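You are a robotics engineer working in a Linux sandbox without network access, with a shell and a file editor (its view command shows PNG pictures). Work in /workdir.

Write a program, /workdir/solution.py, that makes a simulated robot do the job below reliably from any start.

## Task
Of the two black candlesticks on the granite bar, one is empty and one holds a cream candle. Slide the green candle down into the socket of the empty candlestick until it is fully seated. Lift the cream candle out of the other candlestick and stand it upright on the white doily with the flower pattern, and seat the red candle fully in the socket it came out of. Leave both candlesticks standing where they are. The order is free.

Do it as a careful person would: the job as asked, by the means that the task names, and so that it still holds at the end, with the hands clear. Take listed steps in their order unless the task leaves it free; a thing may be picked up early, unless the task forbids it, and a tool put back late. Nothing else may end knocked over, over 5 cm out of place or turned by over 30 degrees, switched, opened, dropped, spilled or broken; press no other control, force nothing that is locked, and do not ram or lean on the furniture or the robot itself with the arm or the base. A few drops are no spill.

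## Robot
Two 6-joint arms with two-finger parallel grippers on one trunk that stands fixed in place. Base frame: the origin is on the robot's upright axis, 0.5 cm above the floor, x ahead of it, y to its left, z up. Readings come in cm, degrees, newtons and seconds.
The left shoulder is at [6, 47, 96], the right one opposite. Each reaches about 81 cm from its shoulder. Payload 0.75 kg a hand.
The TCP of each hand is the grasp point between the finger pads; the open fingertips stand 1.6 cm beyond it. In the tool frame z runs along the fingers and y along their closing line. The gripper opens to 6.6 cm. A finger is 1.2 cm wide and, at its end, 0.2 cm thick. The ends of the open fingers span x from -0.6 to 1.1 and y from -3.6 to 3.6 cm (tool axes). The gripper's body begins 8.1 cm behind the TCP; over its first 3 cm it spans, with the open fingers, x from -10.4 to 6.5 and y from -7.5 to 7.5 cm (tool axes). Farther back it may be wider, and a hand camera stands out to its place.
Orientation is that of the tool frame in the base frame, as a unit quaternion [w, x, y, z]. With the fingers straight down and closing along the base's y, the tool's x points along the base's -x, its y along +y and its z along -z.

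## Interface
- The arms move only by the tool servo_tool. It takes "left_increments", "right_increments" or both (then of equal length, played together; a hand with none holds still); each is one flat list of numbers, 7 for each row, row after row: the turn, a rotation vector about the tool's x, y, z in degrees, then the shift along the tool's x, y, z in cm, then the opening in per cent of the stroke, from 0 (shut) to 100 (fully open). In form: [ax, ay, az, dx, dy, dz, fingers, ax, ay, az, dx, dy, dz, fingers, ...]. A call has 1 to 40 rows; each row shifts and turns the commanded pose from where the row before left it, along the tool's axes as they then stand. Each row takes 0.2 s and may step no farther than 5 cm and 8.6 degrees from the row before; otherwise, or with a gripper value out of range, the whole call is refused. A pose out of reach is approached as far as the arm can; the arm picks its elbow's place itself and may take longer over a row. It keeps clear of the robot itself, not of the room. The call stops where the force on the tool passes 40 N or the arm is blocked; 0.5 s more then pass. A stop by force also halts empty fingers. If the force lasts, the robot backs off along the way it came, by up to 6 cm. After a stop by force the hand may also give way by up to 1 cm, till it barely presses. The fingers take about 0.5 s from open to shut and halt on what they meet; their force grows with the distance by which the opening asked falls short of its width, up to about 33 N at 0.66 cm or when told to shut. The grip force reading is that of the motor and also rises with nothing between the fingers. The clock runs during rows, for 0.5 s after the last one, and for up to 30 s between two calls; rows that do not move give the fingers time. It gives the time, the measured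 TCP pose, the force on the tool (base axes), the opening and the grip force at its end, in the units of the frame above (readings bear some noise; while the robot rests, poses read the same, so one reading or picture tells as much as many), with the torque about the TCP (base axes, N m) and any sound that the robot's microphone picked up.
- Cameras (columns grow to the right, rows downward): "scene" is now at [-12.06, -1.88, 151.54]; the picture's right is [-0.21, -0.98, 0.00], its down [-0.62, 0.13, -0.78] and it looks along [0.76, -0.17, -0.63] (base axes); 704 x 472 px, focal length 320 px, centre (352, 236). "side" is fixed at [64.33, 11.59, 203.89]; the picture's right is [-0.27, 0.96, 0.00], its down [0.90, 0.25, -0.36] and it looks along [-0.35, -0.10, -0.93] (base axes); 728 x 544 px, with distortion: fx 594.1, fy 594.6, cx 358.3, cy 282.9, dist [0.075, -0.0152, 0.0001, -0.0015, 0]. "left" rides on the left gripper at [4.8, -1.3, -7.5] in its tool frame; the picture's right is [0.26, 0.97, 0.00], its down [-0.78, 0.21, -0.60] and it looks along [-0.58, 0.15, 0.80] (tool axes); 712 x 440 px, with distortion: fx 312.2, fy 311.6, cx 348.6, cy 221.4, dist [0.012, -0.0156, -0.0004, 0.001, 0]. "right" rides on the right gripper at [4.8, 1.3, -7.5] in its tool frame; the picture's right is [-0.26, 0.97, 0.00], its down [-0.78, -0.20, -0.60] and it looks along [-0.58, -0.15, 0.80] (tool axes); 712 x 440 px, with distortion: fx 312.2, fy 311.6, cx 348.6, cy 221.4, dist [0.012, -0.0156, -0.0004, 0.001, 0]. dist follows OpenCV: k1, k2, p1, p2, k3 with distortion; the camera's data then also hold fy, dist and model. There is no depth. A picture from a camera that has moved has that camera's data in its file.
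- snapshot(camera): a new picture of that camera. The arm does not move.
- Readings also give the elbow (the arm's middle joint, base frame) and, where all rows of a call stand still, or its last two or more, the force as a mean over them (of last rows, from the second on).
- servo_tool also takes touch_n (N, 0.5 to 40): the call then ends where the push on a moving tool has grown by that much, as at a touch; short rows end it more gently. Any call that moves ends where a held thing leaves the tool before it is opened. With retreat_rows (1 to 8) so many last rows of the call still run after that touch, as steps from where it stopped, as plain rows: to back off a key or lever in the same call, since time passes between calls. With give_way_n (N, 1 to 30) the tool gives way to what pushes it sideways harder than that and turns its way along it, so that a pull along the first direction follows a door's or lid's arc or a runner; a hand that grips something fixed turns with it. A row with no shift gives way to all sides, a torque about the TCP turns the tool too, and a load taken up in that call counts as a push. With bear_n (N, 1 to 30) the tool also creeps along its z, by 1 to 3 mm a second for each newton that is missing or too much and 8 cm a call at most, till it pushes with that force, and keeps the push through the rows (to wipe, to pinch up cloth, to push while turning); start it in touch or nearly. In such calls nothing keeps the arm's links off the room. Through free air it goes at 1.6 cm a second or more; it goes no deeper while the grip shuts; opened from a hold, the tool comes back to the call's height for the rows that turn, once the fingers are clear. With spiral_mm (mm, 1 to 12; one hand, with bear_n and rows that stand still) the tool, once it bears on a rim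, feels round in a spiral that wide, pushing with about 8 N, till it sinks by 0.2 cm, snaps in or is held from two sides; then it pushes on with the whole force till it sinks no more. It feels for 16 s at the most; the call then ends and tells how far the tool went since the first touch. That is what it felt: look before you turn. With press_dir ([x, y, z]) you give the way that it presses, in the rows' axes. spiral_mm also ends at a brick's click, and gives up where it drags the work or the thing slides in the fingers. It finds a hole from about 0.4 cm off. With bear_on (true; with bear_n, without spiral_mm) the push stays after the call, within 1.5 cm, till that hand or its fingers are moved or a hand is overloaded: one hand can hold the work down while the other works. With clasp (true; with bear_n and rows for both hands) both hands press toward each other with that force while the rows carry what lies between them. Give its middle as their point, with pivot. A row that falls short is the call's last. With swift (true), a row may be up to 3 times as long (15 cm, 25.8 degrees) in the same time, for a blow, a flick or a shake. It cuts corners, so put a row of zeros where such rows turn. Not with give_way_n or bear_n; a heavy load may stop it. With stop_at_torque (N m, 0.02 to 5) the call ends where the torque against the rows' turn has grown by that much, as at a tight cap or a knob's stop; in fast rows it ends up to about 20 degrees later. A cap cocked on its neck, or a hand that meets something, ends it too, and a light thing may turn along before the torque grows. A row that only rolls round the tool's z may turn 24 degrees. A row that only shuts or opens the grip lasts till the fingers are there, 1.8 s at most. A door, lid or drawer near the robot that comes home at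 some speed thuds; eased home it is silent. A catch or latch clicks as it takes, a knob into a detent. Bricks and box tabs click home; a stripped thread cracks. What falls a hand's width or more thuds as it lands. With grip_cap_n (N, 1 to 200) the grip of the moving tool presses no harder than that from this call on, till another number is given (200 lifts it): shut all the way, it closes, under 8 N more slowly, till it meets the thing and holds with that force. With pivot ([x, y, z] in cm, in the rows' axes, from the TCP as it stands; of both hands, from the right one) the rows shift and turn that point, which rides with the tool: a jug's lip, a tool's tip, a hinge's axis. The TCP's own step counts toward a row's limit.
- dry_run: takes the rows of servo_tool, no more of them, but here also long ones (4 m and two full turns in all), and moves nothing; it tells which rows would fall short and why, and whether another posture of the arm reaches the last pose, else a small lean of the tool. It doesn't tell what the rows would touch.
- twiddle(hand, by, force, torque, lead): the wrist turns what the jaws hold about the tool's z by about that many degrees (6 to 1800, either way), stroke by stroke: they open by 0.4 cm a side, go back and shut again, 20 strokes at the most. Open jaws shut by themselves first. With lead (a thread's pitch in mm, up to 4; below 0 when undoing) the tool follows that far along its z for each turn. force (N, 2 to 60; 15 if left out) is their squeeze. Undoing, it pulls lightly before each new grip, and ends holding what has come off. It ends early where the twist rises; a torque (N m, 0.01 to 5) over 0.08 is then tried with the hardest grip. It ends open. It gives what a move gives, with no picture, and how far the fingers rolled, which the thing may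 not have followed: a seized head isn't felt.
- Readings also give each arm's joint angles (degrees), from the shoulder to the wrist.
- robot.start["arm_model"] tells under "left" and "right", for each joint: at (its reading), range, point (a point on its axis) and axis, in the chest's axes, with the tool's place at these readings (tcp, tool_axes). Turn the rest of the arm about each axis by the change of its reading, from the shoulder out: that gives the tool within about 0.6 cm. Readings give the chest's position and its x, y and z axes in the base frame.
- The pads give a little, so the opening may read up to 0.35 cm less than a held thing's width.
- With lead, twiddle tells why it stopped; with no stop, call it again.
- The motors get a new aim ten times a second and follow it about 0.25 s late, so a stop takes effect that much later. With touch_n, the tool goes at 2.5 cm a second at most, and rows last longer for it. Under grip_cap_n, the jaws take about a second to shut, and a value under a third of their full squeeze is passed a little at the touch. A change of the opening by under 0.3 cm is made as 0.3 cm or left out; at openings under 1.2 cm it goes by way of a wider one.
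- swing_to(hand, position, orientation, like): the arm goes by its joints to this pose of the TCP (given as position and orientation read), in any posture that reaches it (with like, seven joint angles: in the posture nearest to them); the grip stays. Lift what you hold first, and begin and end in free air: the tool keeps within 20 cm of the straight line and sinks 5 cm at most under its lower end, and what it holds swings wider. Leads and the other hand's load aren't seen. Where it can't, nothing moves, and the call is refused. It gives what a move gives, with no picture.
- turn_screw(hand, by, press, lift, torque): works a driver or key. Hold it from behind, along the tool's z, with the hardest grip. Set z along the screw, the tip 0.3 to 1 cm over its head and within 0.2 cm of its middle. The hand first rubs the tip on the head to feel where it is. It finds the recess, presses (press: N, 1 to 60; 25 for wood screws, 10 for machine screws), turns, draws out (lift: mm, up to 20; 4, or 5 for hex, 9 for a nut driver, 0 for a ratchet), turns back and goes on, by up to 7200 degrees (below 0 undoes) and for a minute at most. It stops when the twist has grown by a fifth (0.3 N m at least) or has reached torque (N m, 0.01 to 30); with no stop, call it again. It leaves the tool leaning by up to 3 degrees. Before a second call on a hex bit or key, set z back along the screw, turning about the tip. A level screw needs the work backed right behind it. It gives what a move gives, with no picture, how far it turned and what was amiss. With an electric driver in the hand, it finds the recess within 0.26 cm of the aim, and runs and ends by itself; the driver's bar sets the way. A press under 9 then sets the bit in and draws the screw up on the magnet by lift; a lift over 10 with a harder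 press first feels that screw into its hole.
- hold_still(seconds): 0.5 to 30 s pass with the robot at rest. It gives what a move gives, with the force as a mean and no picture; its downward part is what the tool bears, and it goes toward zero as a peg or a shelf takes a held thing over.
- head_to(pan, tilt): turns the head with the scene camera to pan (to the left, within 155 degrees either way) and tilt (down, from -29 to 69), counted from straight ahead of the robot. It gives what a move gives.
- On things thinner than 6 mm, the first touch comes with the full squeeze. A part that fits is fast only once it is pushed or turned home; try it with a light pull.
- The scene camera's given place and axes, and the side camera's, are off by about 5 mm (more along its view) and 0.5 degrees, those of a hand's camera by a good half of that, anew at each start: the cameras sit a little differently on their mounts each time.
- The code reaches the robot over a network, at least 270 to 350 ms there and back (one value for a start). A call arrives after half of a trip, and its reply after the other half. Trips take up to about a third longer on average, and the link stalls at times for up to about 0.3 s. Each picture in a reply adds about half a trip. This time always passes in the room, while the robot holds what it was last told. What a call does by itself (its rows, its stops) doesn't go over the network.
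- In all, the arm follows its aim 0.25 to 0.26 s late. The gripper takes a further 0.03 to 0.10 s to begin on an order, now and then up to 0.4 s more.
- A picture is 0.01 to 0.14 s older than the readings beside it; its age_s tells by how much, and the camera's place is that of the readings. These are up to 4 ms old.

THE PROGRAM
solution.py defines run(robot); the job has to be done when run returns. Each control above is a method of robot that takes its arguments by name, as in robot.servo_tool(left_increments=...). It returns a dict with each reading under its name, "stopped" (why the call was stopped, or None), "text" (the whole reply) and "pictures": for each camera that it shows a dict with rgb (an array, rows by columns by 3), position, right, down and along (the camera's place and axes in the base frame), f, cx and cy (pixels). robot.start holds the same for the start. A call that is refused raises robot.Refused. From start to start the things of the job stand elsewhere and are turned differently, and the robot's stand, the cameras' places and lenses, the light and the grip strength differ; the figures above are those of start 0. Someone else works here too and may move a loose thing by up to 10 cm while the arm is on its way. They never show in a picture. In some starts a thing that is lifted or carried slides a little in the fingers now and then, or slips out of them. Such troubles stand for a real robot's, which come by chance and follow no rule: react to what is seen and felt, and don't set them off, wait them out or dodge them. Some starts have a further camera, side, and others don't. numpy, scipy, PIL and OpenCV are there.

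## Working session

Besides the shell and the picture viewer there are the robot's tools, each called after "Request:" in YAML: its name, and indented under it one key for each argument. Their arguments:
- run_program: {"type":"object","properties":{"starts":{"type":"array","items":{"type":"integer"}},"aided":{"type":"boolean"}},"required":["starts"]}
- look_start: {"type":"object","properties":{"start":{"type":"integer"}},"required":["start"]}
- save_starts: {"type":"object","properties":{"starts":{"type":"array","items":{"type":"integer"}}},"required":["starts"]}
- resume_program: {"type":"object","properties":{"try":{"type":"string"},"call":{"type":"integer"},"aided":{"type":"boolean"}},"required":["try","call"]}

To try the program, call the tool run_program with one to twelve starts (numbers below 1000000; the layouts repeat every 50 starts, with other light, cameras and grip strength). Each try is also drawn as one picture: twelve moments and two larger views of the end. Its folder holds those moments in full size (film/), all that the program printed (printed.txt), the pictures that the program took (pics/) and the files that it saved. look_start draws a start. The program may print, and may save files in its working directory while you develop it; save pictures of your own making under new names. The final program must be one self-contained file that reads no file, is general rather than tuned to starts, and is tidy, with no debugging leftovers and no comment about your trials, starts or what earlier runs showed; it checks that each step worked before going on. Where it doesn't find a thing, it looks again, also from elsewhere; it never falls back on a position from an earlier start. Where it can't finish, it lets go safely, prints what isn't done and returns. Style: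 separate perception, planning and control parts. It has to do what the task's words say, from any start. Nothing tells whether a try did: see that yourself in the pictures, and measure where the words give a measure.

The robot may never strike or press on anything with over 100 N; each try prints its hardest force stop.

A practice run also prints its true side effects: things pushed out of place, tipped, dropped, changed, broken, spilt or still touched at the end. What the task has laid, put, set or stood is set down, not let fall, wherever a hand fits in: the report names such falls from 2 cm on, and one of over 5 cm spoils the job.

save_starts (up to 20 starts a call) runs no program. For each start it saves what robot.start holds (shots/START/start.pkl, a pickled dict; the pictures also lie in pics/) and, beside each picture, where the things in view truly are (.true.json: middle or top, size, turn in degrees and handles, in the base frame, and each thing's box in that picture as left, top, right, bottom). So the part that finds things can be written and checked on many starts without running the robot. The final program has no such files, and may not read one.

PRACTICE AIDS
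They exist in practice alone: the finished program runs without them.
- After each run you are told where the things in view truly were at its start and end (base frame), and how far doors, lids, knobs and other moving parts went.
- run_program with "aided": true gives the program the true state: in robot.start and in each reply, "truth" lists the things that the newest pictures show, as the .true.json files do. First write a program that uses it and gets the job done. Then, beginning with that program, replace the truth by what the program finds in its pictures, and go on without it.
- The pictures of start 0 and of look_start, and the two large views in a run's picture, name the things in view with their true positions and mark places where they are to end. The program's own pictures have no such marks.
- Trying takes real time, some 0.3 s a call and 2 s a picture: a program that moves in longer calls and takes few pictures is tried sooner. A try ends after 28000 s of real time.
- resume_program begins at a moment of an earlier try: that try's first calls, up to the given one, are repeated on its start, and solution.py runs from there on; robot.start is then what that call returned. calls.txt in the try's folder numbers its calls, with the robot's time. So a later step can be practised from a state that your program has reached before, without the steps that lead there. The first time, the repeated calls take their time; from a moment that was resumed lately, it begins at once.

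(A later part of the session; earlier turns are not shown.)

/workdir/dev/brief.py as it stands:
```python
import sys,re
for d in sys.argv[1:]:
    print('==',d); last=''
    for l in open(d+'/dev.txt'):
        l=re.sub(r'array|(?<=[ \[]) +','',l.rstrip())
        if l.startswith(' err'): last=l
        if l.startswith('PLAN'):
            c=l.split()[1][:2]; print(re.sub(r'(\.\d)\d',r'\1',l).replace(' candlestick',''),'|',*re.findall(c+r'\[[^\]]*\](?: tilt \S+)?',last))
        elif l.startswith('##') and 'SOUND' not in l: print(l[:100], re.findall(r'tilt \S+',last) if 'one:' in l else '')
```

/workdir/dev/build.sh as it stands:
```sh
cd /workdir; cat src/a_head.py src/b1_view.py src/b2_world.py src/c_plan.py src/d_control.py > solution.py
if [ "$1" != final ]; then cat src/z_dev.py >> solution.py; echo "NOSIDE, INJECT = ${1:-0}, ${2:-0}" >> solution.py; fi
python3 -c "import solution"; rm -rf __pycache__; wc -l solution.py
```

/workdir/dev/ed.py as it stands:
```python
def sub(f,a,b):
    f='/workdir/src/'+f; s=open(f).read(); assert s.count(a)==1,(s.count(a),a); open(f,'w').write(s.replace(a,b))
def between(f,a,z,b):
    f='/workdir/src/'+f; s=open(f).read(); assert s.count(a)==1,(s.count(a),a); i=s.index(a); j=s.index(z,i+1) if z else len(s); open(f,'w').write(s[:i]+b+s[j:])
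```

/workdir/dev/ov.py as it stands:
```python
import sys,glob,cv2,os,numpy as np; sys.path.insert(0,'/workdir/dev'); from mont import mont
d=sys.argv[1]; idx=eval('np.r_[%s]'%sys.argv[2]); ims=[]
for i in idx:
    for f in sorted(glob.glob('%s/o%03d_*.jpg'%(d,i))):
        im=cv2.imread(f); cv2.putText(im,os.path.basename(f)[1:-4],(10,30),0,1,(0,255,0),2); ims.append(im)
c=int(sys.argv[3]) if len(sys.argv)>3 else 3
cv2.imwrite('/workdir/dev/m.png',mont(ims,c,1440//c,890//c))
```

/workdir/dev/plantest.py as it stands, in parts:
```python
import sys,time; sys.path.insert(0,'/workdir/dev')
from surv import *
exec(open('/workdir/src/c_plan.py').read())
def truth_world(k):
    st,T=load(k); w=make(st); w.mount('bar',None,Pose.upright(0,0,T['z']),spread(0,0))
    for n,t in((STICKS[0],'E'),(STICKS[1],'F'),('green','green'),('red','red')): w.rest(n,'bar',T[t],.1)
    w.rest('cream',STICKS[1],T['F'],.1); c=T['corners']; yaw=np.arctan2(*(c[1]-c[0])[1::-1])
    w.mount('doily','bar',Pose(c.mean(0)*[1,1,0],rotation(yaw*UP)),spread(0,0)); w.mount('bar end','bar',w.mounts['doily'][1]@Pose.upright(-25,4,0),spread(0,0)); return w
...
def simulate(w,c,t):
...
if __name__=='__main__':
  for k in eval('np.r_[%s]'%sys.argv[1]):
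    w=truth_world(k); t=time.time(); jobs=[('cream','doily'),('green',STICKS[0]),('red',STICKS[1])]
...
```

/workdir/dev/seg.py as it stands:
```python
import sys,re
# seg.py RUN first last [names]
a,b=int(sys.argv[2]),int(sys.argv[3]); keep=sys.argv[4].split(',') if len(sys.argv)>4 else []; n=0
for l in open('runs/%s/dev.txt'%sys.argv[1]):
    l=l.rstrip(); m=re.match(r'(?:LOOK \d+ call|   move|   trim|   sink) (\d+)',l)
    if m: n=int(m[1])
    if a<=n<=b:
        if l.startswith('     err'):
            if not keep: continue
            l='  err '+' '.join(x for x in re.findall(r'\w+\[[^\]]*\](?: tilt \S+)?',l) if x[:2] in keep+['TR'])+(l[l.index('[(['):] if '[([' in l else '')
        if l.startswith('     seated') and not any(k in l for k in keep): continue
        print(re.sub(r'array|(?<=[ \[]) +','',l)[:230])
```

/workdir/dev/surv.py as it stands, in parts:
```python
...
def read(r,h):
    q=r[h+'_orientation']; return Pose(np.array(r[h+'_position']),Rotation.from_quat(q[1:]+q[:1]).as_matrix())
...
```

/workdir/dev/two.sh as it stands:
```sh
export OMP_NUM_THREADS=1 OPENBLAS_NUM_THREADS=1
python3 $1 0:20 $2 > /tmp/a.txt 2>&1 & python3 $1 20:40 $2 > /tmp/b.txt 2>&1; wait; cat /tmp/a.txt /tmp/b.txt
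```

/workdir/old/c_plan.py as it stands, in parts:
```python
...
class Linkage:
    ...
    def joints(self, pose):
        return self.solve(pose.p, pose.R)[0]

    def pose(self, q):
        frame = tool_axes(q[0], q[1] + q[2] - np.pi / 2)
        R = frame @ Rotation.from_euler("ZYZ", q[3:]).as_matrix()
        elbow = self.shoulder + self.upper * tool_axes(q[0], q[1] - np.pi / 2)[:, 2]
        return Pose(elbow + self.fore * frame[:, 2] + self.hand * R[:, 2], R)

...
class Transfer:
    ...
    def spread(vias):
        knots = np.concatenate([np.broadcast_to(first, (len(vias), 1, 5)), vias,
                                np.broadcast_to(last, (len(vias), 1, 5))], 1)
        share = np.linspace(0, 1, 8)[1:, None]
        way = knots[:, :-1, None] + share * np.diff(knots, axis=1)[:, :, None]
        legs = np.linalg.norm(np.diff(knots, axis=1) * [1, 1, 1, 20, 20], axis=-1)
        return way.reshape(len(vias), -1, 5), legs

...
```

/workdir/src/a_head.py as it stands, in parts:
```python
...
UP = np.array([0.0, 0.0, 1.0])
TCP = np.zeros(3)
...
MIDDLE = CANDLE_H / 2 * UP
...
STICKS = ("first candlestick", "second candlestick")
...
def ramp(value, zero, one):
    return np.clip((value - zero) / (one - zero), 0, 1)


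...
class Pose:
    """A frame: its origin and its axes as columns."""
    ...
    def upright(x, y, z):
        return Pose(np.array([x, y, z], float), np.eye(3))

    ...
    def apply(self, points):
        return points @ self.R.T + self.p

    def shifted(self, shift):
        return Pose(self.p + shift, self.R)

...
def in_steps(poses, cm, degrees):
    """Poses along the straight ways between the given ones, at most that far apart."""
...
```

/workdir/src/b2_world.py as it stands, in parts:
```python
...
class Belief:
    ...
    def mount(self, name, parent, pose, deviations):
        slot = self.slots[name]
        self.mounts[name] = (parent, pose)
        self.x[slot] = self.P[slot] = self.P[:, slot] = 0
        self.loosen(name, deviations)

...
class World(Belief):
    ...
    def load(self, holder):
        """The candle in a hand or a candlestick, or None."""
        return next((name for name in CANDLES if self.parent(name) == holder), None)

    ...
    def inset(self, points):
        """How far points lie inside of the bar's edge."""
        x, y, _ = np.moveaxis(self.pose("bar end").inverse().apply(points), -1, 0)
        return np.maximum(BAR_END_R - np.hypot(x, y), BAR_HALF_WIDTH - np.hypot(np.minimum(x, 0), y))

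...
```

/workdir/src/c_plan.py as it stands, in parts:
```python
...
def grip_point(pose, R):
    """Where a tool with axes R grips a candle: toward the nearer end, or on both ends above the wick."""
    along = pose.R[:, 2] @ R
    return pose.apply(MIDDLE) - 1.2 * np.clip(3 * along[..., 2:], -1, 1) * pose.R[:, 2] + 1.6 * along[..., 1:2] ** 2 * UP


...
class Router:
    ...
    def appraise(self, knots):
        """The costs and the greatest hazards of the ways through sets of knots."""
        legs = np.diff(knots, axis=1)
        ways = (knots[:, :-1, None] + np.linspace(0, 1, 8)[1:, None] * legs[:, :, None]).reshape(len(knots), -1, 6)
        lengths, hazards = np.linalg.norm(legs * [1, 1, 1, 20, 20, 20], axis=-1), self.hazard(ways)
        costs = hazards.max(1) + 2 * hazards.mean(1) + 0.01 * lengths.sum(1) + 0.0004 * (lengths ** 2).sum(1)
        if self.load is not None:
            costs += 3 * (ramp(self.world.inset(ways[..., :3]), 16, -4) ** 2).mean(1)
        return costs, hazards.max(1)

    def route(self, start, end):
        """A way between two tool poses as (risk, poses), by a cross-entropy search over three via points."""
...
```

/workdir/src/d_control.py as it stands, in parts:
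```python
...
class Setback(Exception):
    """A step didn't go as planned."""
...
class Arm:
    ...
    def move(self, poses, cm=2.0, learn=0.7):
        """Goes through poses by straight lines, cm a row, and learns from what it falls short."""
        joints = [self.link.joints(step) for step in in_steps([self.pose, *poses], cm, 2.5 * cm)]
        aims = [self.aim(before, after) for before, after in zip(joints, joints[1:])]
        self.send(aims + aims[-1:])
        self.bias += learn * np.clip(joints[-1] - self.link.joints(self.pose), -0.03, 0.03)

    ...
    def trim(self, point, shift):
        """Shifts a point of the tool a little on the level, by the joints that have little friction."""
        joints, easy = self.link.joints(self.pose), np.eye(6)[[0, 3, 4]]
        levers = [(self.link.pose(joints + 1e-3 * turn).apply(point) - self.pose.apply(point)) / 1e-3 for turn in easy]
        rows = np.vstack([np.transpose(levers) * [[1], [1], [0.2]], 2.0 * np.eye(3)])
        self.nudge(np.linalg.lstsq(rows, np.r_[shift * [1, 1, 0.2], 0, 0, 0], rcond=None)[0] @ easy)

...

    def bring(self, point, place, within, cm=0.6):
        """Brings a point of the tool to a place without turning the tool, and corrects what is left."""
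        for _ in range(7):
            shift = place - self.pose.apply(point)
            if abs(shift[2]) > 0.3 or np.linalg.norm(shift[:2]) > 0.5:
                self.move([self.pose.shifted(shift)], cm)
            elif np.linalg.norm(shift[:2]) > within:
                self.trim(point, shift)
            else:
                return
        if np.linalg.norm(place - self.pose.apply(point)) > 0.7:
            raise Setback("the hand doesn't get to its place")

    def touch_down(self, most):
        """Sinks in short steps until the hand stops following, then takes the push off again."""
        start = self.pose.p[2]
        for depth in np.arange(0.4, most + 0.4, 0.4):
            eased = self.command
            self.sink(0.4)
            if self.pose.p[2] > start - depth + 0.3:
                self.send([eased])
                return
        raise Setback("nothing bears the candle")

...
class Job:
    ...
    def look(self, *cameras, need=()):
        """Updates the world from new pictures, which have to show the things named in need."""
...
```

```bash
cd /workdir && python3 dev/brief.py runs/018_start3[025] | cut -c1-150; cat > dev/slips.py <<'E'
import pickle,glob,numpy as np,sys
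np.set_printoptions(precision=1,suppress=True)
for d in sorted(glob.glob('runs/01[0-9]*')+glob.glob('runs/02*')):
    try: log=[l for l in pickle.load(open(d+'/log.pkl','rb')) if l[0]=='servo_tool']
    except Exception: continue
    grip={}; prev=None
    for i,(n,k,r) in enumerate(log):
        s=list(k)[0].split('_')[0]; f=k[s+'_increments'][-1]; w=r[s+'_grip_width']
        if f==0 and w>4 and s not in grip: grip[s]=r
        elif s in grip and f==0 and (w<4 or r['stopped']):
            g=grip.pop(s); print(d[5:],s[0],'from',np.array(g[s+'_position']),'moved',np.array(r[s+'_position'])-g[s+'_position'],'after %.1fs'%(r['clock']-g['clock']),'w %.2f %.2f'%(g[s+'_grip_width'],prev[s+'_grip_width']),'N %.0f'%g[s+'_finger_force'],(r['stopped'] or '')[11:18])
        elif f>0: grip.pop(s,None)
        prev=r
E
python3 dev/slips.py
```

```text
== runs/018_start30
PLAN cream right cost 0.0 [54. 46.] [66. 46.] bar [61. -15. 87.8] axes [0. 0. 1.] [0. 0. 1.] | cr[0.95 -0.72 0.31] tilt 0/0
## Setback: stopped in row 6 (right hand): the held thing left the tool; the commanded pose is now t 
PLAN cream right cost 0.0 [54. 46.] [66. 46.] bar [61. -15. 87.5] axes [0. 0. 1.] [0. 0. 1.] | cr[1. -0.42 0.18] tilt 1/0
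## Setback: stopped in row 5 (right hand): the held thing left the tool; the commanded pose is now t 
PLAN cream right cost 0.0 [54. 42.] [66. 42.] bar [61. -15. 87.5] axes [0. 0. 1.] [0. 0. 1.] | cr[0.68 -0.39 0.26] tilt 2/0
PLAN green left cost 0.0 [-84. 46.] [-36. 46.] first [47.2 18.5 112.5] axes [0. 0. 1.] [0. 0. 1.] | gr[1.04 -0.26 0.09]
## Setback: the green candle isn't as planned for 
PLAN green left cost 0.0 [-84. 46.] [-36. 46.] first [46.5 18.8 112.6 ] axes [0. 0. 1.] [0. 0. 1.] | gr[0.33 -0.24 0.14]
PLAN red right cost 0.0 [60. 50.] [54. 50.] second [35.3 -2.7 112.6] axes [0. 0. 1.] [0. 0. 1.] | re[0.31 -0.13 0.14]
## Done: the green and red candles are seated and the cream one stands on the doily. ['tilt 0/0', 'tilt 1/0']
## end t=274 cpu=44 
== runs/018_start32
PLAN cream right cost 0.2 [54. 46.] [42. 46.] bar [68. -16. 86.3] axes [0. 0. 1.] [0. 0. 1.] | cr[0.81 0.15 -0.17] tilt 0/0
## Setback: stopped in row 5 (right hand): the held thing left the tool; the commanded pose is now t 
PLAN cream right cost 3.6 [47. 48.] [-0. 72.] bar [60. -21.2 89.1] axes [0.6 -0.6 0.4] [-0. -1. 0.] | cr[0.4 -0.03 0.12] tilt 66/67
PLAN cream right cost 0.9 [-88. 132.] [42. 42.] bar [68. -16. 86.6] axes [0.0 -1. 0. ] [0. 0. 1.] | cr[0.71 -0.8 0.24] tilt 90/90
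PLAN green left cost 0.1 [-78. 34.] [-30. 34.] first [59.0 14.8 111.5] axes [0. 0. 1.] [0. 0. 1.] | gr[0.47 -0.31 0.09]
## Setback: the green candle isn't as planned for 
PLAN green left cost 0.1 [-24. 34.] [-30. 34.] first [58.5 15.1 111.5] axes [0. 0. 1.] [0. 0. 1.] | gr[-0.07 -0.33 0.13]
PLAN red right cost 0.0 [54. 50.] [60. 50.] second [31.6 -6.6 111.5] axes [0. 0. 1.] [0. 0. 1.] | re[-0.18 -0.13 0.05]
## Done: the green and red candles are seated and the cream one stands on the doily. ['tilt 1/0', 'tilt 1/0']
## end t=301 cpu=40 
== runs/018_start35
PLAN cream right cost 0.2 [48. 46.] [24. 46.] bar [70.1 -21.8 87.4] axes [0. 0. 1.] [0. 0. 1.] | cr[0.32 -0.65 -0.48] tilt 0/0
## Setback: stopped in row 5 (right hand): the held thing left the tool; the commanded pose is now t 
PLAN cream right cost 0.2 [48. 38.] [30. 38.] bar [72.0 -19.5 88.1] axes [0. 0. 1.] [0. 0. 1.] | cr[0.45 -0.43 0.34] tilt 2/0
PLAN green left cost 0.1 [-30. 30.] [-30. 30.] first [59.9 17.6 113.2 ] axes [0. 0. 1.] [0. 0. 1.] | gr[0.39 -0.34 0.32]
PLAN red right cost 0.0 [54. 42.] [48. 42.] second [42.6 -5.7 113.0] axes [0. 0. 1.] [0. 0. 1.] | re[0.3 -0.35 0.02]
## Done: the green and red candles are seated and the cream one stands on the doily. ['tilt 1/0', 'tilt 1/0']
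## end t=250 cpu=37 
012_start0 r from [ 37.  -10.7 116.2] moved [-0. -0.  4.] after 5.5s w 5.15 5.15 N 33 row 5 (
012_start0 r from [ 36.2 -11.7 116.7] moved [ 0.  -0.2  2.4] after 3.8s w 5.26 5.26 N 33 row 4 (
012_start15 r from [ 47.9 -11.6  91. ] moved [ 6.2 -8.  13.5] after 10.7s w 5.21 5.25 N 33 row 9 (
012_start29 l from [40.7  0.6 90.3] moved [-0.2 -0.   4.3] after 5.6s w 5.26 5.26 N 24 row 5 (
013_start15 r from [ 37.6  -6.7 115.9] moved [-0.1 -0.1  4.1] after 5.9s w 5.25 5.25 N 33 row 6 (
014_start11 r from [ 36.   -8.5 116.6] moved [ 28.5  -9.9 -13.5] after 12.7s w 5.24 4.60 N 33 row 25 
014_start11 r from [ 62.7 -21.5  90.3] moved [0.  0.  4.3] after 5.5s w 5.19 5.19 N 33 row 6 (
014_start15 r from [36.7  4.7 91.5] moved [-3.4  1.  15.4] after 9.5s w 5.21 5.21 N 32 row 7 (
014_start16 l from [37.9  6.2 90.9] moved [-0.3  5.4  9.5] after 8.7s w 5.24 5.24 N 22 row 5 (
015_start18 l from [43.  11.8 91.8] moved [-0.1 -2.1 14.1] after 9.2s w 5.22 5.22 N 33 row 8 (
015_start20 r from [ 40.4  -0.5 117.5] moved [ 1.  -5.4  9.7] after 8.9s w 5.24 5.21 N 33 row 6 (
016_start22 r from [ 43.2 -18.1 116. ] moved [ 2.8 -0.7  8.3] after 8.8s w 5.26 5.26 N 20 row 6 (
018_start30 r from [ 35.5  -2.4 116.5] moved [-0.1  0.2  4.2] after 5.5s w 5.22 5.22 N 31 row 6 (
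018_start30 r from [ 35.5  -2.5 116.5] moved [ 1.3 -2.9  8.3] after 8.4s w 5.22 5.22 N 31 row 5 (
018_start32 r from [ 31.7  -6.3 115.7] moved [1.6 0.  8. ] after 8.9s w 5.25 5.25 N 26 row 5 (
018_start35 r from [ 42.4  -5.7 116.4] moved [0.  0.1 4.1] after 5.5s w 5.25 5.25 N 33 row 5 (
```

```bash
cd /workdir && cat > dev/inset.py <<'E'
import sys; sys.path.insert(0,'/workdir/dev')
import plantest
from plantest import *
src=open('/workdir/src/c_plan.py').read()
old='3 * (ramp(self.world.inset(ways[..., :3]), 16, -4) ** 2).mean(1)'
new='5 * (ramp(self.world.inset(ways[..., :3]), 10 + 0.35 * (ways[..., 2] - self.room.bar), -8) ** 2).mean(1)'
assert old in src
G=[]
for s in (src,src.replace(old,new)):
    g=dict(vars(plantest)); exec(s,g); G.append(g)
def go(w,side,end):
    o=''
    if w.load(side):
      for g in G:
        ro=g['Router'](w,side); r,poses=ro.route(w.pose(side),end); P=np.array([p.p for p in in_steps([w.pose(side)]+poses,0.5,5)]); I=w.inset(P)
        d=np.linalg.norm((P-P[0])[:,:2],axis=1)
        o+='[%.1f i0 %2.0f i6 %2.0f mean %2.0f min %2.0f]'%(r,I[0],I[np.argmax(d>6)],I.mean(),I.min())
    w.joints[side]=w.links[side].joints(end); return o
plantest.go=go
import re
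for k in eval('np.r_[%s]'%sys.argv[1])[::3]:
    w=truth_world(k); w.mount('bar end','bar',w.mounts['doily'][1]@Pose.upright(-26.5,1.5,0),spread(0,0))
    print(k,' '.join(j[0][0]+''.join(re.findall(r'\[.*?\]',simulate(w,*j))) for j in [('cream','doily'),('green',STICKS[0]),('red',STICKS[1])]).replace('mean','a').replace('min','m'))
E
bash dev/two.sh dev/inset.py
```

```text
0 c[0.1 i0  8 i6 12 a 14 m  8][0.1 i0  8 i6 12 a 15 m  8] g[0.4 i0 11 i6 17 a 15 m 11][0.4 i0 11 i6 16 a 16 m 11] r[0.1 i0 10 i6  8 a  9 m  7][0.1 i0 10 i6  8 a  9 m  8]
3 c[0.2 i0 12 i6 13 a 15 m 12][0.2 i0 12 i6 14 a 15 m 12] g[0.8 i0 24 i6 18 a 15 m 10][0.8 i0 24 i6 18 a 16 m 11] r[0.6 i0 10 i6 12 a 12 m 10][0.6 i0 10 i6 12 a 13 m 10]
6 c[0.2 i0  9 i6 11 a 14 m  9][0.2 i0  9 i6 12 a 15 m  9] g[0.6 i0 15 i6 20 a 15 m 12][0.6 i0 15 i6 21 a 16 m 13] r[0.8 i0 10 i6 12 a 12 m  9][0.8 i0 10 i6 12 a 12 m  9]
9 c[0.5 i0 13 i6  9 a 13 m  7][0.5 i0 13 i6 10 a 14 m  7] g[0.5 i0 12 i6  6 a 11 m  3][0.5 i0 12 i6  6 a 12 m  5] r[0.7 i0 10 i6 10 a 12 m 10][0.7 i0 10 i6 11 a 13 m 10]
12 c[0.0 i0 11 i6 12 a 14 m 11][0.1 i0 11 i6 13 a 15 m 11] g[0.5 i0 16 i6 10 a 12 m  7][0.5 i0 16 i6  9 a 12 m  8] r[0.2 i0 10 i6 10 a 12 m 10][0.3 i0 10 i6  9 a 11 m  9]
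15 c[0.2 i0 12 i6 13 a 15 m 12][0.2 i0 12 i6 14 a 17 m 12] g[2.2 i0  7 i6  2 a 11 m  1][2.2 i0  7 i6 14 a 10 m  3] r[0.1 i0 10 i6 14 a 13 m 10][0.1 i0 10 i6 15 a 14 m 10]
18 c[0.1 i0 12 i6 12 a 15 m 12][0.1 i0 12 i6 13 a 15 m 12] g[0.7 i0 11 i6 15 a 13 m  6][0.7 i0 11 i6 17 a 14 m  6] r[0.1 i0 10 i6 13 a 13 m 10][0.1 i0 10 i6 13 a 13 m 10]
20 c[0.4 i0 15 i6 13 a 15 m 11][0.5 i0 15 i6 14 a 16 m 12] g[0.6 i0 15 i6 14 a 12 m 10][0.6 i0 15 i6 16 a 13 m 10] r[0.7 i0 10 i6 13 a 14 m 10][0.7 i0 10 i6 16 a 14 m 10]
23 c[0.5 i0 14 i6 11 a 14 m  8][0.5 i0 14 i6 11 a 14 m  9] g[0.6 i0 12 i6 14 a 12 m  9][0.6 i0 12 i6 14 a 12 m 10] r[0.7 i0 10 i6 10 a 13 m 10][0.7 i0 10 i6 11 a 13 m 10]
26 c[0.5 i0 13 i6  9 a 13 m  6][0.5 i0 13 i6  9 a 14 m  7] g[0.1 i0  8 i6 13 a 11 m  8][0.1 i0  8 i6 14 a 12 m  8] r[0.6 i0 10 i6  9 a 11 m  9][0.6 i0 10 i6  9 a 12 m  9]
29 c[0.0 i0 13 i6 13 a 15 m 12][0.1 i0 13 i6 13 a 15 m 12] g[1.4 i0 21 i6 17 a 14 m  9][1.3 i0 21 i6 16 a 15 m  8] r[0.1 i0 10 i6 14 a 13 m 10][0.1 i0 10 i6 13 a 13 m 10]
32 c[0.0 i0  8 i6 11 a 14 m  8][0.1 i0  8 i6 12 a 15 m  8] g[0.7 i0 18 i6 19 a 16 m  6][0.7 i0 18 i6 20 a 17 m  6] r[0.1 i0 10 i6 13 a 11 m  8][0.1 i0 10 i6 15 a 13 m  8]
35 c[0.1 i0 16 i6 13 a 15 m 11][0.1 i0 16 i6 13 a 15 m 12] g[0.8 i0 10 i6 13 a 12 m  4][0.8 i0 10 i6 13 a 13 m  4] r[0.4 i0 10 i6 10 a 12 m 10][0.4 i0 10 i6 11 a 13 m 10]
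38 c[0.1 i0  8 i6 10 a 14 m  8][0.1 i0  8 i6 11 a 14 m  8] g[0.1 i0 10 i6 15 a 12 m 10][0.1 i0 10 i6 16 a 13 m 10] r[0.6 i0 10 i6  6 a  9 m  6][0.6 i0 10 i6  7 a  9 m  7]
```

```bash
cd /workdir/dev && python3 - <<'E'
from ed import *
sub('c_plan.py','''            costs += 3 * (ramp(self.world.inset(ways[..., :3]), 16, -4) ** 2).mean(1)
''','''            ample = 10 + 0.35 * (ways[..., 2] - self.room.bar)
            costs += 5 * (ramp(self.world.inset(ways[..., :3]), ample, -8) ** 2).mean(1)
''')
sub('c_plan.py','"""The costs and the greatest hazards of the ways through sets of knots."""','"""The costs and greatest hazards of the ways through sets of knots. A load is kept well over the bar."""')
E
cd ..; bash dev/build.sh final; awk 'length>120{print FILENAME":"FNR": "length}' solution.py; python3 - <<'E'
import ast,re,collections
s=open('/workdir/solution.py').read(); t=ast.parse(s)
names=set()
for n in ast.walk(t):
    if isinstance(n,(ast.FunctionDef,ast.ClassDef)): names.add(n.name)
    elif isinstance(n,ast.Name) and isinstance(n.ctx,ast.Store): names.add(n.id)
    elif isinstance(n,ast.Attribute) and isinstance(n.ctx,ast.Store): names.add(n.attr)
    elif isinstance(n,ast.arg): names.add(n.arg)
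    elif isinstance(n,ast.alias): names.add(n.asname or n.name)
c=collections.Counter(re.findall(r'\w+',s)); print('unused:',[n for n in names if c[n]<2])
E
grep -n "learn\b\|TCP\b" solution.py; grep -n -i "truth\|debug\|trial\|open(\|start [0-9]" solution.py
```

```text
1443 solution.py
solution.py:922: 121
unused: ['__contains__', '__matmul__']
15:TCP = np.zeros(3)
1139:    def move(self, poses, cm=2.0, learn=0.7):
1144:        self.bias += learn * np.clip(joints[-1] - self.link.joints(self.pose), -0.03, 0.03)
1264:        arm.bring(TCP, grasp(4.0).p, 0.2)
1265:        arm.bring(TCP, grasp(-0.2).p, 0.3)
1267:        arm.bring(TCP, grasp(-0.2).p, 0.2)
```

```bash
cd /workdir/dev && python3 - <<'E'
from ed import *
H,V,W,P,C='a_head.py','b1_view.py','b2_world.py','c_plan.py','d_control.py'
sub(H,'TCP = np.zeros(3)\n','')
sub(C,'def move(self, poses, cm=2.0, learn=0.7):','def move(self, poses, cm=2.0):')
sub(C,'self.bias += learn *','self.bias += 0.7 *')
between(C,'    def bring(','    def touch_down','''    def bring(self, place, within):
        """Brings the tool slowly to a place without turning it, and corrects what is left."""
        for _ in range(7):
            shift = place - self.pose.p
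            if abs(shift[2]) > 0.3 or np.linalg.norm(shift[:2]) > 0.5:
                self.move([self.pose.shifted(shift)], 0.6)
            elif np.linalg.norm(shift[:2]) > within:
                self.trim(np.zeros(3), shift)
            else:
                return
        if np.linalg.norm(place - self.pose.p) > 0.7:
            raise Setback("the hand doesn't get to its place")

''')
s=open('../src/'+C).read().replace('arm.bring(TCP, ','arm.bring('); open('../src/'+C,'w').write(s)
sub(P,'''    along = pose.R[:, 2] @ R
    return pose.apply(MIDDLE) - 1.2 * np.clip(3 * along[..., 2:], -1, 1) * pose.R[:, 2] + 1.6 * along[..., 1:2] ** 2 * UP
''','''    axis = pose.R[:, 2]
    along = axis @ R
    return pose.apply(MIDDLE) - 1.2 * np.clip(3 * along[..., 2:], -1, 1) * axis + 1.6 * along[..., 1:2] ** 2 * UP
''')
E
cd ..; bash dev/build.sh final; awk 'length>120' solution.py; mkdir -p old/v5; cp src/* solution.py old/v5/; tail -25 solution.py
```

```text
1443 solution.py
        seen = self.world.track(shots)
        for colour in CANDLES:
            if colour in self.world and colour not in seen and self.world.tint_share(shots, colour) < 0.5:
                self.world.lose(colour)

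    def run(self):
        world = self.world
        self.attempt(self.survey, world.missing())
        if world.missing(("cream", *STICKS, "doily")):
            print("Nothing is done. Not found:", ", ".join(world.missing()))
            return
        full = world.parent("cream")
        self.targets = {"green": STICKS[1 - STICKS.index(full)], "cream": "doily", "red": full}
        for _ in range(3):
            for colour in CANDLES:
                self.place(colour)
            if self.attempt(self.inspect) and all(map(self.is_done, CANDLES)):
                print("Done: the green and red candles are seated and the cream one stands on the doily.")
                return
        undone = [f"the {colour} candle isn't in its place" for colour in CANDLES if not self.is_done(colour)]
        print("Not done:", "; ".join(undone) or "the hands aren't back at rest")


def run(robot):
    Job(robot).run()
```

Request:
run_program:
  starts: [36,37,38,39]

```text
start 36: the program ran to its end; ended at 215 s after 113 calls; force stops 0; side effects: none; picture: runs/019_start36/film.png
truly, at the start (base frame, cm): votive candle middle [44.2, 15.9, 88.9], turned 106.0 degrees; candlestick socket top [58.1, 17.6, 111.3], turned 48.0 degrees; votive candle middle [39.7, -1.2, 114.1], turned 53.0 degrees; lace doily middle [67.8, -14.6, 86.2], its own corners [[43.4, -12.6, 86.2], [72.4, -37.4, 86.3], [91.2, -16.8, 86.2], [62.1, 8.0, 86.2]], 100% lying open; votive candle middle [53.2, -15.7, 89.0], turned -44.0 degrees; candlestick socket top [39.7, -1.2, 111.3], turned 53.0 degrees; flower magnet middle [49.2, -75.1, 116.2], turned -134.0 degrees; souvenir magnet middle [59.6, -64.5, 116.9], turned -134.0 degrees; village magnet middle [60.4, -63.7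, 126.5], turned -134.0 degrees; round magnet middle [54.6, -69.3, 132.0], turned -134.0 degrees; flower magnet middle [49.2, -75.2, 131.0], turned -134.0 degrees; village magnet middle [66.0, -58.0, 121.7], turned -134.0 degrees; village magnet middle [59.7, -64.4, 133.6], turned -134.0 degrees; village magnet middle [65.0, -58.9, 130.9], turned -134.0 degrees; village magnet middle [49.1, -75.2, 139.7], turned -134.0 degrees; freezer door middle [51.4, -77.2, 137.8], turned to 0.0 degrees (shut 0.0, open 110.0)
truly, at the end (base frame, cm): votive candle middle [58.2, 17.7, 114.1], turned 142.0 degrees; candlestick socket top [58.1, 17.6, 111.3], turned 48.0 degrees; votive candle middle [69.9, -18.9, 89.0], turned 33.0 degrees; lace doily middle [67.8, -14.6, 86.2], its own corners [[43.4, -12.6, 86.2], [72.4, -37.4, 86.3], [91.2, -16.8, 86.2], [62.1, 8.0, 86.2]], 100% lying open; votive candle middle [39.7, -1.3, 114.1], turned -51.0 degrees; candlestick socket top [39.7, -1.2, 111.3], turned 53.0 degrees; village magnet middle [60.4, -63.7, 126.5], turned -134.0 degrees; village magnet middle [59.7, -64.4, 133.6], turned -134.0 degrees; souvenir magnet middle [59.6, -64.5, 116.9], turned -134.0 degrees; flower magnet middle [49.4, -74.9, 122.0], turned -134.0 degrees; village magnet middle [65.0, -58.9, 130.9], turned -134.0 degrees; flower magnet middle [49.2, -75.2, 131.0], turned -134.0 degrees; village magnet middle [66.0, -58.0, 121.7], turned -134.0 degrees; flower magnet middle [49.2, -75.1, 116.2], turned -134.0 degrees
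truly, parts that move: freezer door turns from 0 (shut) to 110 (open) degrees: 0 at the start, 0 to 0 on the way, 0 at the end
Setback: the candlestick isn't where it was
Done: the green and red candles are seated and the cream one stands on the doily.

start 37: the program ran to its end; ended at 210 s after 108 calls; force stops 0; side effects: none; picture: runs/019_start37/film.png
truly, at the start (base frame, cm): votive candle middle [48.5, 9.9, 90.0], turned -128.0 degrees; candlestick socket top [59.2, 20.4, 112.4], turned 163.0 degrees; votive candle middle [41.9, -3.2, 115.2], turned -50.0 degrees; lace doily middle [66.8, -14.5, 87.3], its own corners [[42.7, -10.1, 87.3], [69.1, -37.7, 87.4], [89.9, -19.1, 87.3], [63.5, 8.5, 87.3]], 100% lying open; votive candle middle [52.2, -14.1, 90.1], turned -50.0 degrees; candlestick socket top [41.9, -3.2, 112.4], turned -50.0 degrees; flower magnet middle [42.1, -72.8, 117.3], turned -140.0 degrees; souvenir magnet middle [53.6, -63.3, 118.0], turned -140.0 degrees; village magnet middle [60.6, -57.5, 122.8], turned -140.0 degrees; freezer door middle [44.0, -75.2, 139.0], turned to 0.0 degrees (shut 0.0, open 110.0); candlestick middle [59.2, 20.4, 100.6], turned 163.0 degrees
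truly, at the end (base frame, cm): votive candle middle [59.3, 20.5, 115.2], turned -140.0 degrees; candlestick socket top [59.2, 20.4, 112.4], turned 163.0 degrees; votive candle middle [69.1, -18.0, 90.1], turned -74.0 degrees; lace doily middle [66.8, -14.5, 87.3], its own corners [[42.7, -10.1, 87.3], [69.1, -37.7, 87.4], [89.9, -19.1, 87.3], [63.5, 8.5, 87.3]], 100% lying open; votive candle middle [41.9, -3.2, 115.2], turned -63.0 degrees; candlestick socket top [41.9, -3.2, 112.4], turned -50.0 degrees; village magnet middle [54.4, -62.7, 127.6], turned -140.0 degrees; village magnet middle [53.6, -63.3, 134.7], turned -140.0 degrees; souvenir magnet middle [53.6, -63.3, 118.0], turned -140.0 degrees; village magnet middle [59.4, -58.3, 132.0], turned -140.0 degrees; village magnet middle [60.6, -57.5, 122.8], turned -140.0 degrees; village magnet middle [61.1, -56.9, 138.6], turned -140.0 degrees; flower magnet middle [53.0, -63.6, 145.0], turned -140.0 degrees; freezer door middle [44.0, -75.2, 139.0], turned to 0.0 degrees (shut 0.0, open 110.0); flower magnet middle [59.1, -58.7, 146.3], turned -140.0 degrees; round magnet middle [32.3, -80.7, 118.6], turned -140.0 degrees
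truly, parts that move: freezer door turns from 0 (shut) to 110 (open) degrees: 0 at the start, 0 to 0 on the way, 0 at the end
Setback: the green candle isn't as planned for
Done: the green and red candles are seated and the cream one stands on the doily.

start 38: the program ran to its end; ended at 205 s after 107 calls; force stops 0; side effects: none; picture: runs/019_start38/film.png
truly, at the start (base frame, cm): votive candle middle [33.1, 13.5, 90.0], turned -119.0 degrees; candlestick socket top [44.8, 21.5, 112.4], turned 88.0 degrees; votive candle middle [33.8, -2.9, 115.2], turned -162.0 degrees; lace doily middle [65.8, -10.2, 87.3], its own corners [[41.3, -8.5, 87.3], [70.6, -33.0, 87.4], [89.2, -12.3, 87.3], [60.0, 12.2, 87.3]], 100% lying open; votive candle middle [51.2, -11.4, 90.1], turned -44.0 degrees; candlestick socket top [33.8, -2.9, 112.4], turned -162.0 degrees; flower magnet middle [47.7, -70.9, 117.3], turned -134.0 degrees; round magnet middle [53.1, -65.0, 122.5], turned -134.0 degrees; souvenir magnet middle [58.0, -60.2, 118.1], turned -134.0 degrees; village magnet middle [58.7, -59.5, 127.6], turned -134.0 degrees; flower magnet middle [47.6, -71.0, 132.1], turned -134.0 degrees; round magnet middle [53.0, -65.1, 133.2], turned -134.0 degrees; candlestick middle [44.8, 21.5, 100.6], turned 88.0 degrees; village magnet middle [64.3, -53.7, 122.8], turned -134.0 degrees; round magnet middle [38.2, -80.4, 124.6], turned -134.0 degrees; village magnet middle [58.1, -60.2, 134.7], turned -134.0 degrees
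truly, at the end (base frame, cm): votive candle middle [44.7, 21.5, 115.2], turned -131.0 degrees; candlestick socket top [44.8, 21.5, 112.4], turned 88.0 degrees; votive candle middle [70.0, -12.2, 90.1], turned 175.0 degrees; lace doily middle [65.8, -10.2, 87.3], its own corners [[41.3, -8.5, 87.3], [70.6, -33.0, 87.4], [89.2, -12.3, 87.3], [60.0, 12.2, 87.3]], 100% lying open; votive candle middle [33.6, -2.9, 115.2], turned -38.0 degrees; candlestick socket top [33.8, -2.9, 112.4], turned -162.0 degrees; candlestick middle [44.8, 21.5, 100.6], turned 88.0 degrees; village magnet middle [58.7, -59.5, 127.6], turned -134.0 degrees; round magnet middle [53.0, -65.1, 133.2], turned -134.0 degrees; souvenir magnet middle [58.0, -60.2, 118.1], turned -134.0 degrees; flower magnet middle [47.9, -70.7, 123.2], turned -134.0 degrees; village magnet middle [58.1, -60.2, 134.7], turned -134.0 degrees; flower magnet middle [47.6, -71.0, 132.1], turned -134.0 degrees; flower magnet middle [47.7, -70.9, 117.3], turned -134.0 degrees; village magnet middle [63.3, -54.6, 132.0], turned -134.0 degrees; village magnet middle [64.3, -53.7, 122.8], turned -134.0 degrees
Done: the green and red candles are seated and the cream one stands on the doily.

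start 39: the program ran to its end; ended at 201 s after 110 calls; force stops 0; side effects: none; picture: runs/019_start39/film.png
truly, at the start (base frame, cm): votive candle middle [38.8, 11.7, 89.6], turned -160.0 degrees; candlestick socket top [52.0, 14.0, 111.9], turned -157.0 degrees; votive candle middle [37.8, -5.4, 114.8], turned -49.0 degrees; lace doily middle [63.0, -16.2, 86.9], its own corners [[38.8, -12.3, 86.9], [65.8, -39.3, 87.0], [86.2, -20.2, 86.9], [59.1, 6.7, 86.9]], 100% lying open; votive candle middle [48.4, -16.1, 89.6], turned -49.0 degrees; candlestick socket top [37.8, -5.4, 111.9], turned -49.0 degrees; freezer door middle [41.6, -77.3, 138.5], turned to 0.0 degrees (shut 0.0, open 110.0); candlestick middle [52.0, 14.0, 100.1], turned -157.0 degrees; lid middle [72.6, -40.1, 120.7], turned -89.0 degrees; lid middle [74.4, -54.4, 116.2], turned -49.0 degrees
truly, at the end (base frame, cm): votive candle middle [52.0, 14.1, 114.8], turned -170.0 degrees; candlestick socket top [52.0, 14.0, 112.0], turned -157.0 degrees; votive candle middle [62.8, -16.1, 89.6], turned -37.0 degrees; lace doily middle [63.0, -16.2, 86.9], its own corners [[38.8, -12.3, 86.9], [65.8, -39.3, 87.0], [86.2, -20.2, 86.9], [59.1, 6.7, 86.9]], 100% lying open; votive candle middle [37.9, -5.4, 114.8], turned -55.0 degrees; candlestick socket top [37.8, -5.4, 112.0], turned -49.0 degrees; flower magnet middle [39.7, -75.0, 116.8], turned -139.0 degrees; candlestick middle [37.8, -5.4, 100.1], turned -49.0 degrees; freezer door middle [41.6, -77.3, 138.5], turned to 0.0 degrees (shut 0.0, open 110.0); candlestick middle [52.0, 14.0, 100.1], turned -157.0 degrees
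truly, parts that move: freezer door turns from 0 (shut) to 110 (open) degrees: 0 at the start, 0 to 0 on the way, 0 at the end
Done: the green and red candles are seated and the cream one stands on the doily.
```

```bash
cd /workdir; bash dev/build.sh 0
```

```text
1555 solution.py
```

Request:
run_program:
  starts: [36]
  aided: true

```text
start 36: the program ran to its end; ended at 210 s after 110 calls; force stops 0; side effects: none; picture: runs/020_start36/film.png
truly, at the start (base frame, cm): votive candle middle [44.2, 15.9, 88.9], turned 106.0 degrees; candlestick socket top [58.1, 17.6, 111.3], turned 48.0 degrees; votive candle middle [39.7, -1.2, 114.1], turned 53.0 degrees; lace doily middle [67.8, -14.6, 86.2], its own corners [[43.4, -12.6, 86.2], [72.4, -37.4, 86.3], [91.2, -16.8, 86.2], [62.1, 8.0, 86.2]], 100% lying open; votive candle middle [53.2, -15.7, 89.0], turned -44.0 degrees; candlestick socket top [39.7, -1.2, 111.3], turned 53.0 degrees; flower magnet middle [49.2, -75.1, 116.2], turned -134.0 degrees; souvenir magnet middle [59.6, -64.5, 116.9], turned -134.0 degrees; village magnet middle [60.4, -63.7, 126.5], turned -134.0 degrees; round magnet middle [54.6, -69.3, 132.0], turned -134.0 degrees; flower magnet middle [49.2, -75.2, 131.0], turned -134.0 degrees; village magnet middle [66.0, -58.0, 121.7], turned -134.0 degrees; village magnet middle [59.7, -64.4, 133.6], turned -134.0 degrees; village magnet middle [65.0, -58.9, 130.9], turned -134.0 degrees; village magnet middle [49.1, -75.2, 139.7], turned -134.0 degrees; freezer door middle [51.4, -77.2, 137.8], turned to 0.0 degrees (shut 0.0, open 110.0)
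truly, at the end (base frame, cm): votive candle middle [58.1, 17.7, 114.1], turned 143.0 degrees; candlestick socket top [58.1, 17.6, 111.3], turned 48.0 degrees; votive candle middle [69.7, -19.0, 89.0], turned 41.0 degrees; lace doily middle [67.8, -14.6, 86.2], its own corners [[43.3, -12.6, 86.2], [72.4, -37.4, 86.3], [91.2, -16.8, 86.2], [62.1, 8.0, 86.2]], 100% lying open; votive candle middle [39.7, -1.3, 114.1], turned -52.0 degrees; candlestick socket top [39.7, -1.2, 111.3], turned 53.0 degrees; village magnet middle [60.4, -63.7, 126.5], turned -134.0 degrees; round magnet middle [54.6, -69.3, 132.0], turned -134.0 degrees; village magnet middle [59.7, -64.4, 133.6], turned -134.0 degrees; souvenir magnet middle [59.6, -64.5, 116.9], turned -134.0 degrees; flower magnet middle [49.4, -74.9, 122.0], turned -134.0 degrees; village magnet middle [65.0, -58.9, 130.9], turned -134.0 degrees; flower magnet middle [49.2, -75.2, 131.0], turned -134.0 degrees; village magnet middle [66.0, -58.0, 121.7], turned -134.0 degrees; flower magnet middle [49.2, -75.1, 116.2], turned -134.0 degrees
truly, parts that move: freezer door turns from 0 (shut) to 110 (open) degrees: 0 at the start, 0 to 0 on the way, 0 at the end
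[51] Setback: the candlestick isn't where it was
[110] Done: the green and red candles are seated and the cream one stands on the doily.
[110] end t=208 cpu=31
```

```bash
cd /workdir; python3 dev/brief.py runs/020_start36 | cut -c1-150; python3 dev/seg.py 020_start36 0 62 fi,se,gr | grep -v "sink\|trim\|route\|seated\|move" | cut -c1-200
```

```text
== runs/020_start36
PLAN cream right cost 0.3 [54. 42.] [42. 42.] bar [69.7 -18.9 86.2] axes [0. 0. 1.] [0. 0. 1.] | cr[0.63 0.18 -0.06] tilt 0/0
PLAN green left cost 0.1 [-66. 34.] [-30. 34.] first [61.3 18.7 111.3] axes [0. 0. 1.] [0. 0. 1.] | gr[0.4 0.2 0.07]
## Setback: the candlestick isn't where it was 
PLAN green left cost 0.0 [-66. 34.] [-30. 34.] first [58.3 17.7 111.3] axes [0.0 0. 1. ] [0. 0. 1.] | gr[0.04 0.18 0.09] tilt 0/0
PLAN red right cost 0.0 [60. 42.] [54. 42.] second [39.6 -0.8 111.2] axes [0. 0. 1.] [0. 0. 1.] | re[0.06 0.4 -0.11]
## Done: the green and red candles are seated and the cream one stands on the doily. ['tilt 1/0', 'tilt 1/0']
## end t=208 cpu=31 
LOOK 0 call 2 t=0 gr/sc 0.76, gr/si 0.79, gr/sc 0.76, gr/si 0.77, gr/sc 0.46, gr/si 0.72, gr/sc 0.77, gr/si 0.78, gr/sc 0.75, gr/si 0.77, gr/sc 0.55, gr/si 0.74, fi/sc 0.61, fi/si 0.38, fi/sc 0.63, fi
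 err fi[0.74 0.22 -0.01] se[0.63 0.18 -0.01] gr[0.6 0.25 -0. ]
PLAN cream right cost 0.30 [54. 42.] [42. 42.] bar [69.79 -18.94 86.25] axes [0. 0. 1.] [0. 0. 1.]
LOOK 1 call 5 t=13 se/ri 0.60, se/sc 0.71, fi/ri 0.61, fi/sc 0.63, gr/ri 0.43, gr/sc 0.82, cr/sc 0.78, re/ri 0.81, re/sc 0.80
 err fi[0.53 0.19 -0.01] se[0.46 0.18 -0.01] gr[0.45 0.24 -0.01]
LOOK 2 call 7 t=18 fi/ri 0.50, cr/ri 0.83, se/ri 0.64
 err fi[0.53 0.2 -0.01] se[0.47 0.19 -0.01] gr[0.46 0.25 -0.01]
LOOK 3 call 9 t=21 fi/ri 0.00, fi/ri 0.00, fi/ri 0.23, fi/ri 0.36, fi/ri 0.25, cr/ri 0.84, se/ri 0.71
 err fi[3.31 1.17 0.03] se[0.44 0.16 0.03] gr[0.42 0.22 0.03]
LOOK 4 call 14 t=29 se/ri 0.62, cr/ri 0.63
 err fi[3.32 1.18 0.04] se[0.44 0.16 0.04] gr[0.42 0.22 0.04]
 grip True 5.12
LOOK 5 call 20 t=39 cr/ri 0.70, se/ri 0.59
 err fi[3.31 1.18 0.05] se[0.45 0.16 0.05] gr[0.42 0.22 0.05] TRUE[-0.3 0.3 4.05]
 held [0.13 0.21 3.64] pitch 40.0 roll 0.4 [([-0.24, 0.29, 4.04])]
LOOK 6 call 23 t=47 cr/ri 0.67, se/sc 0.69, fi/sc 0.13, gr/sc 0.83, re/sc 0.80
 err fi[3.33 1.19 0.04] se[0.45 0.16 0.05] gr[0.43 0.22 0.05]
 held [0.13 0.23 3.63] pitch 40.3 roll 0.6 []
LOOK 7 call 26 t=52 cr/ri 0.62
 err fi[3.33 1.19 0.04] se[0.45 0.16 0.05] gr[0.43 0.22 0.05]
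 held [0.15 0.26 3.61] pitch 40.8 roll 0.6 []
 poised
 grip False 6.6
LOOK 8 call 35 t=68 cr/ri 0.66, fi/ri 0.10
 err fi[3.29 1.16 0.06] se[0.43 0.14 0.07] gr[0.4 0.2 0.07]
PLAN green left cost 0.14 [-66. 34.] [-30. 34.] first candlestick [61.39 18.76 111.36] axes [0. 0. 1.] [0. 0. 1.]
LOOK 9 call 39 t=81 fi/le 0.63, fi/sc 0.15, se/le 0.49, se/sc 0.68, gr/le 0.77, gr/sc 0.82, cr/le 0.53, cr/sc 0.69, re/sc 0.80
 err fi[0.61 -0.33 0.07] se[0.21 0.21 0.01] gr[0.07 0.19 0.06]
LOOK 10 call 41 t=86 fi/le 0.62, se/le 0.58, gr/le 0.77, re/le 0.52, cr/le 0.66
 err fi[0.37 -0.11 0.12] se[0.12 0.24 0.09] gr[-0.01 0.24 0.14]
LOOK 11 call 43 t=90 gr/le 0.69, se/le 0.70, fi/le 0.54, re/le 0.63, cr/le 0.51
 err fi[0.28 -0.01 0.07] se[0.1 0.24 0.06] gr[-0.02 0.24 0.13]
LOOK 12 call 46 t=95 gr/le 0.53, se/le 0.66, fi/le 0.63
 err fi[0.22 0.08 0.02] se[0.05 0.28 0.04] gr[-0.07 0.27 0.1 ]
 grip True 5.21
LOOK 13 call 51 t=103 gr/le 0.53, se/le 0.52, fi/le 0.62
 err fi[0.22 0.1 0.01] se[0.05 0.28 0.03] gr[0.04 0.18 0.09] tilt 0/0
 held [0. 0.01 3.82] pitch 34.2 roll -0.4 []
## Setback: the candlestick isn't where it was
PLAN green left cost 0.03 [-66. 34.] [-30. 34.] first candlestick [58.32 17.7 111.31] axes [0.01 0. 1. ] [0. 0. 1.]
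LOOK 14 call 54 t=110 fi/le 0.76, fi/sc 0.54, gr/le 0.75, se/sc 0.70, re/sc 0.80, cr/sc 0.72
 err fi[0.11 0.2 0.03] se[0.03 0.29 0.04] gr[-0.06 0.18 0.19] tilt 1/1 TRUE[-0.2 -0.5 3.65]
 held [0.04 -0.02 3.84] pitch 33.6 roll 0.1 [([-0.44, -0.48, 3.81])]
LOOK 15 call 57 t=116 gr/le 0.76, fi/le 0.67
 err fi[0.09 0.21 -0.01] se[0.01 0.3 0.01] gr[-0.06 0.18 0.02] tilt 0/0 TRUE[0.2 -0.1 2.25]
 held [0.06 -0.02 3.84] pitch 33.6 roll 0.2 [([0.04, -0.12, 2.28])]
 poised
LOOK 16 call 60 t=119 fi/le 0.68, gr/le 0.85
 err fi[0.07 0.22 -0.03] se[0. 0.31 -0.01] gr[-0.02 0.17 -0.1 ] tilt 1/1 TRUE[0.1 0.1 1.75]
 held [0.09 -0.01 3.85] pitch 33.3 roll 0.3 [([-0.02, 0.1 , 1.68])]
```

```bash
cd /workdir; python3 dev/ov.py runs/020_start36 2,3 2; cat > dev/jumps.py <<'E'
import re,glob,numpy as np
for f in sorted(glob.glob('runs/01[2-9]*/dev.txt')+glob.glob('runs/02*/dev.txt')):
    prev={}; look=''
    for l in open(f):
        if l.startswith('LOOK'): look=l.strip()
        if l.startswith('     err'):
            for n,v in re.findall(r'(\w\w)\[([^\]]*)\]',l):
                if n=='UE': continue
                e=np.linalg.norm(np.array(v.split(),float))
                if n in prev and e>prev[n]+0.7 and e<15:
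                    q=re.findall(n+r'/(\w\w \S+?)(?:,|$)',look)
                    if any(float(x.split()[1])>=0.32 for x in q): print(f[5:-8],look.split(' t=')[0],n,'%.1f->%.1f'%(prev[n],e),q[:8])
                prev[n]=e
E
python3 dev/jumps.py
```

```text
012_start15 LOOK 54 call 202 cr 0.5->8.1 ['ri 0.00', 'ri 0.00', 'ri 0.44', 'ri 0.41', 'ri 0.35']
012_start17 LOOK 27 call 96 gr 0.8->1.9 ['ri 0.41', 'sc 0.09']
013_start17 LOOK 22 call 78 cr 0.2->10.5 ['ri 0.00', 'ri 0.21', 'ri 0.34', 'ri 0.19']
016_start22 LOOK 25 call 80 cr 1.5->3.8 ['ri 0.16', 'ri 0.45', 'ri 0.49']
020_start36 LOOK 3 call 9 fi 0.6->3.5 ['ri 0.00', 'ri 0.00', 'ri 0.23', 'ri 0.36', 'ri 0.25']
```

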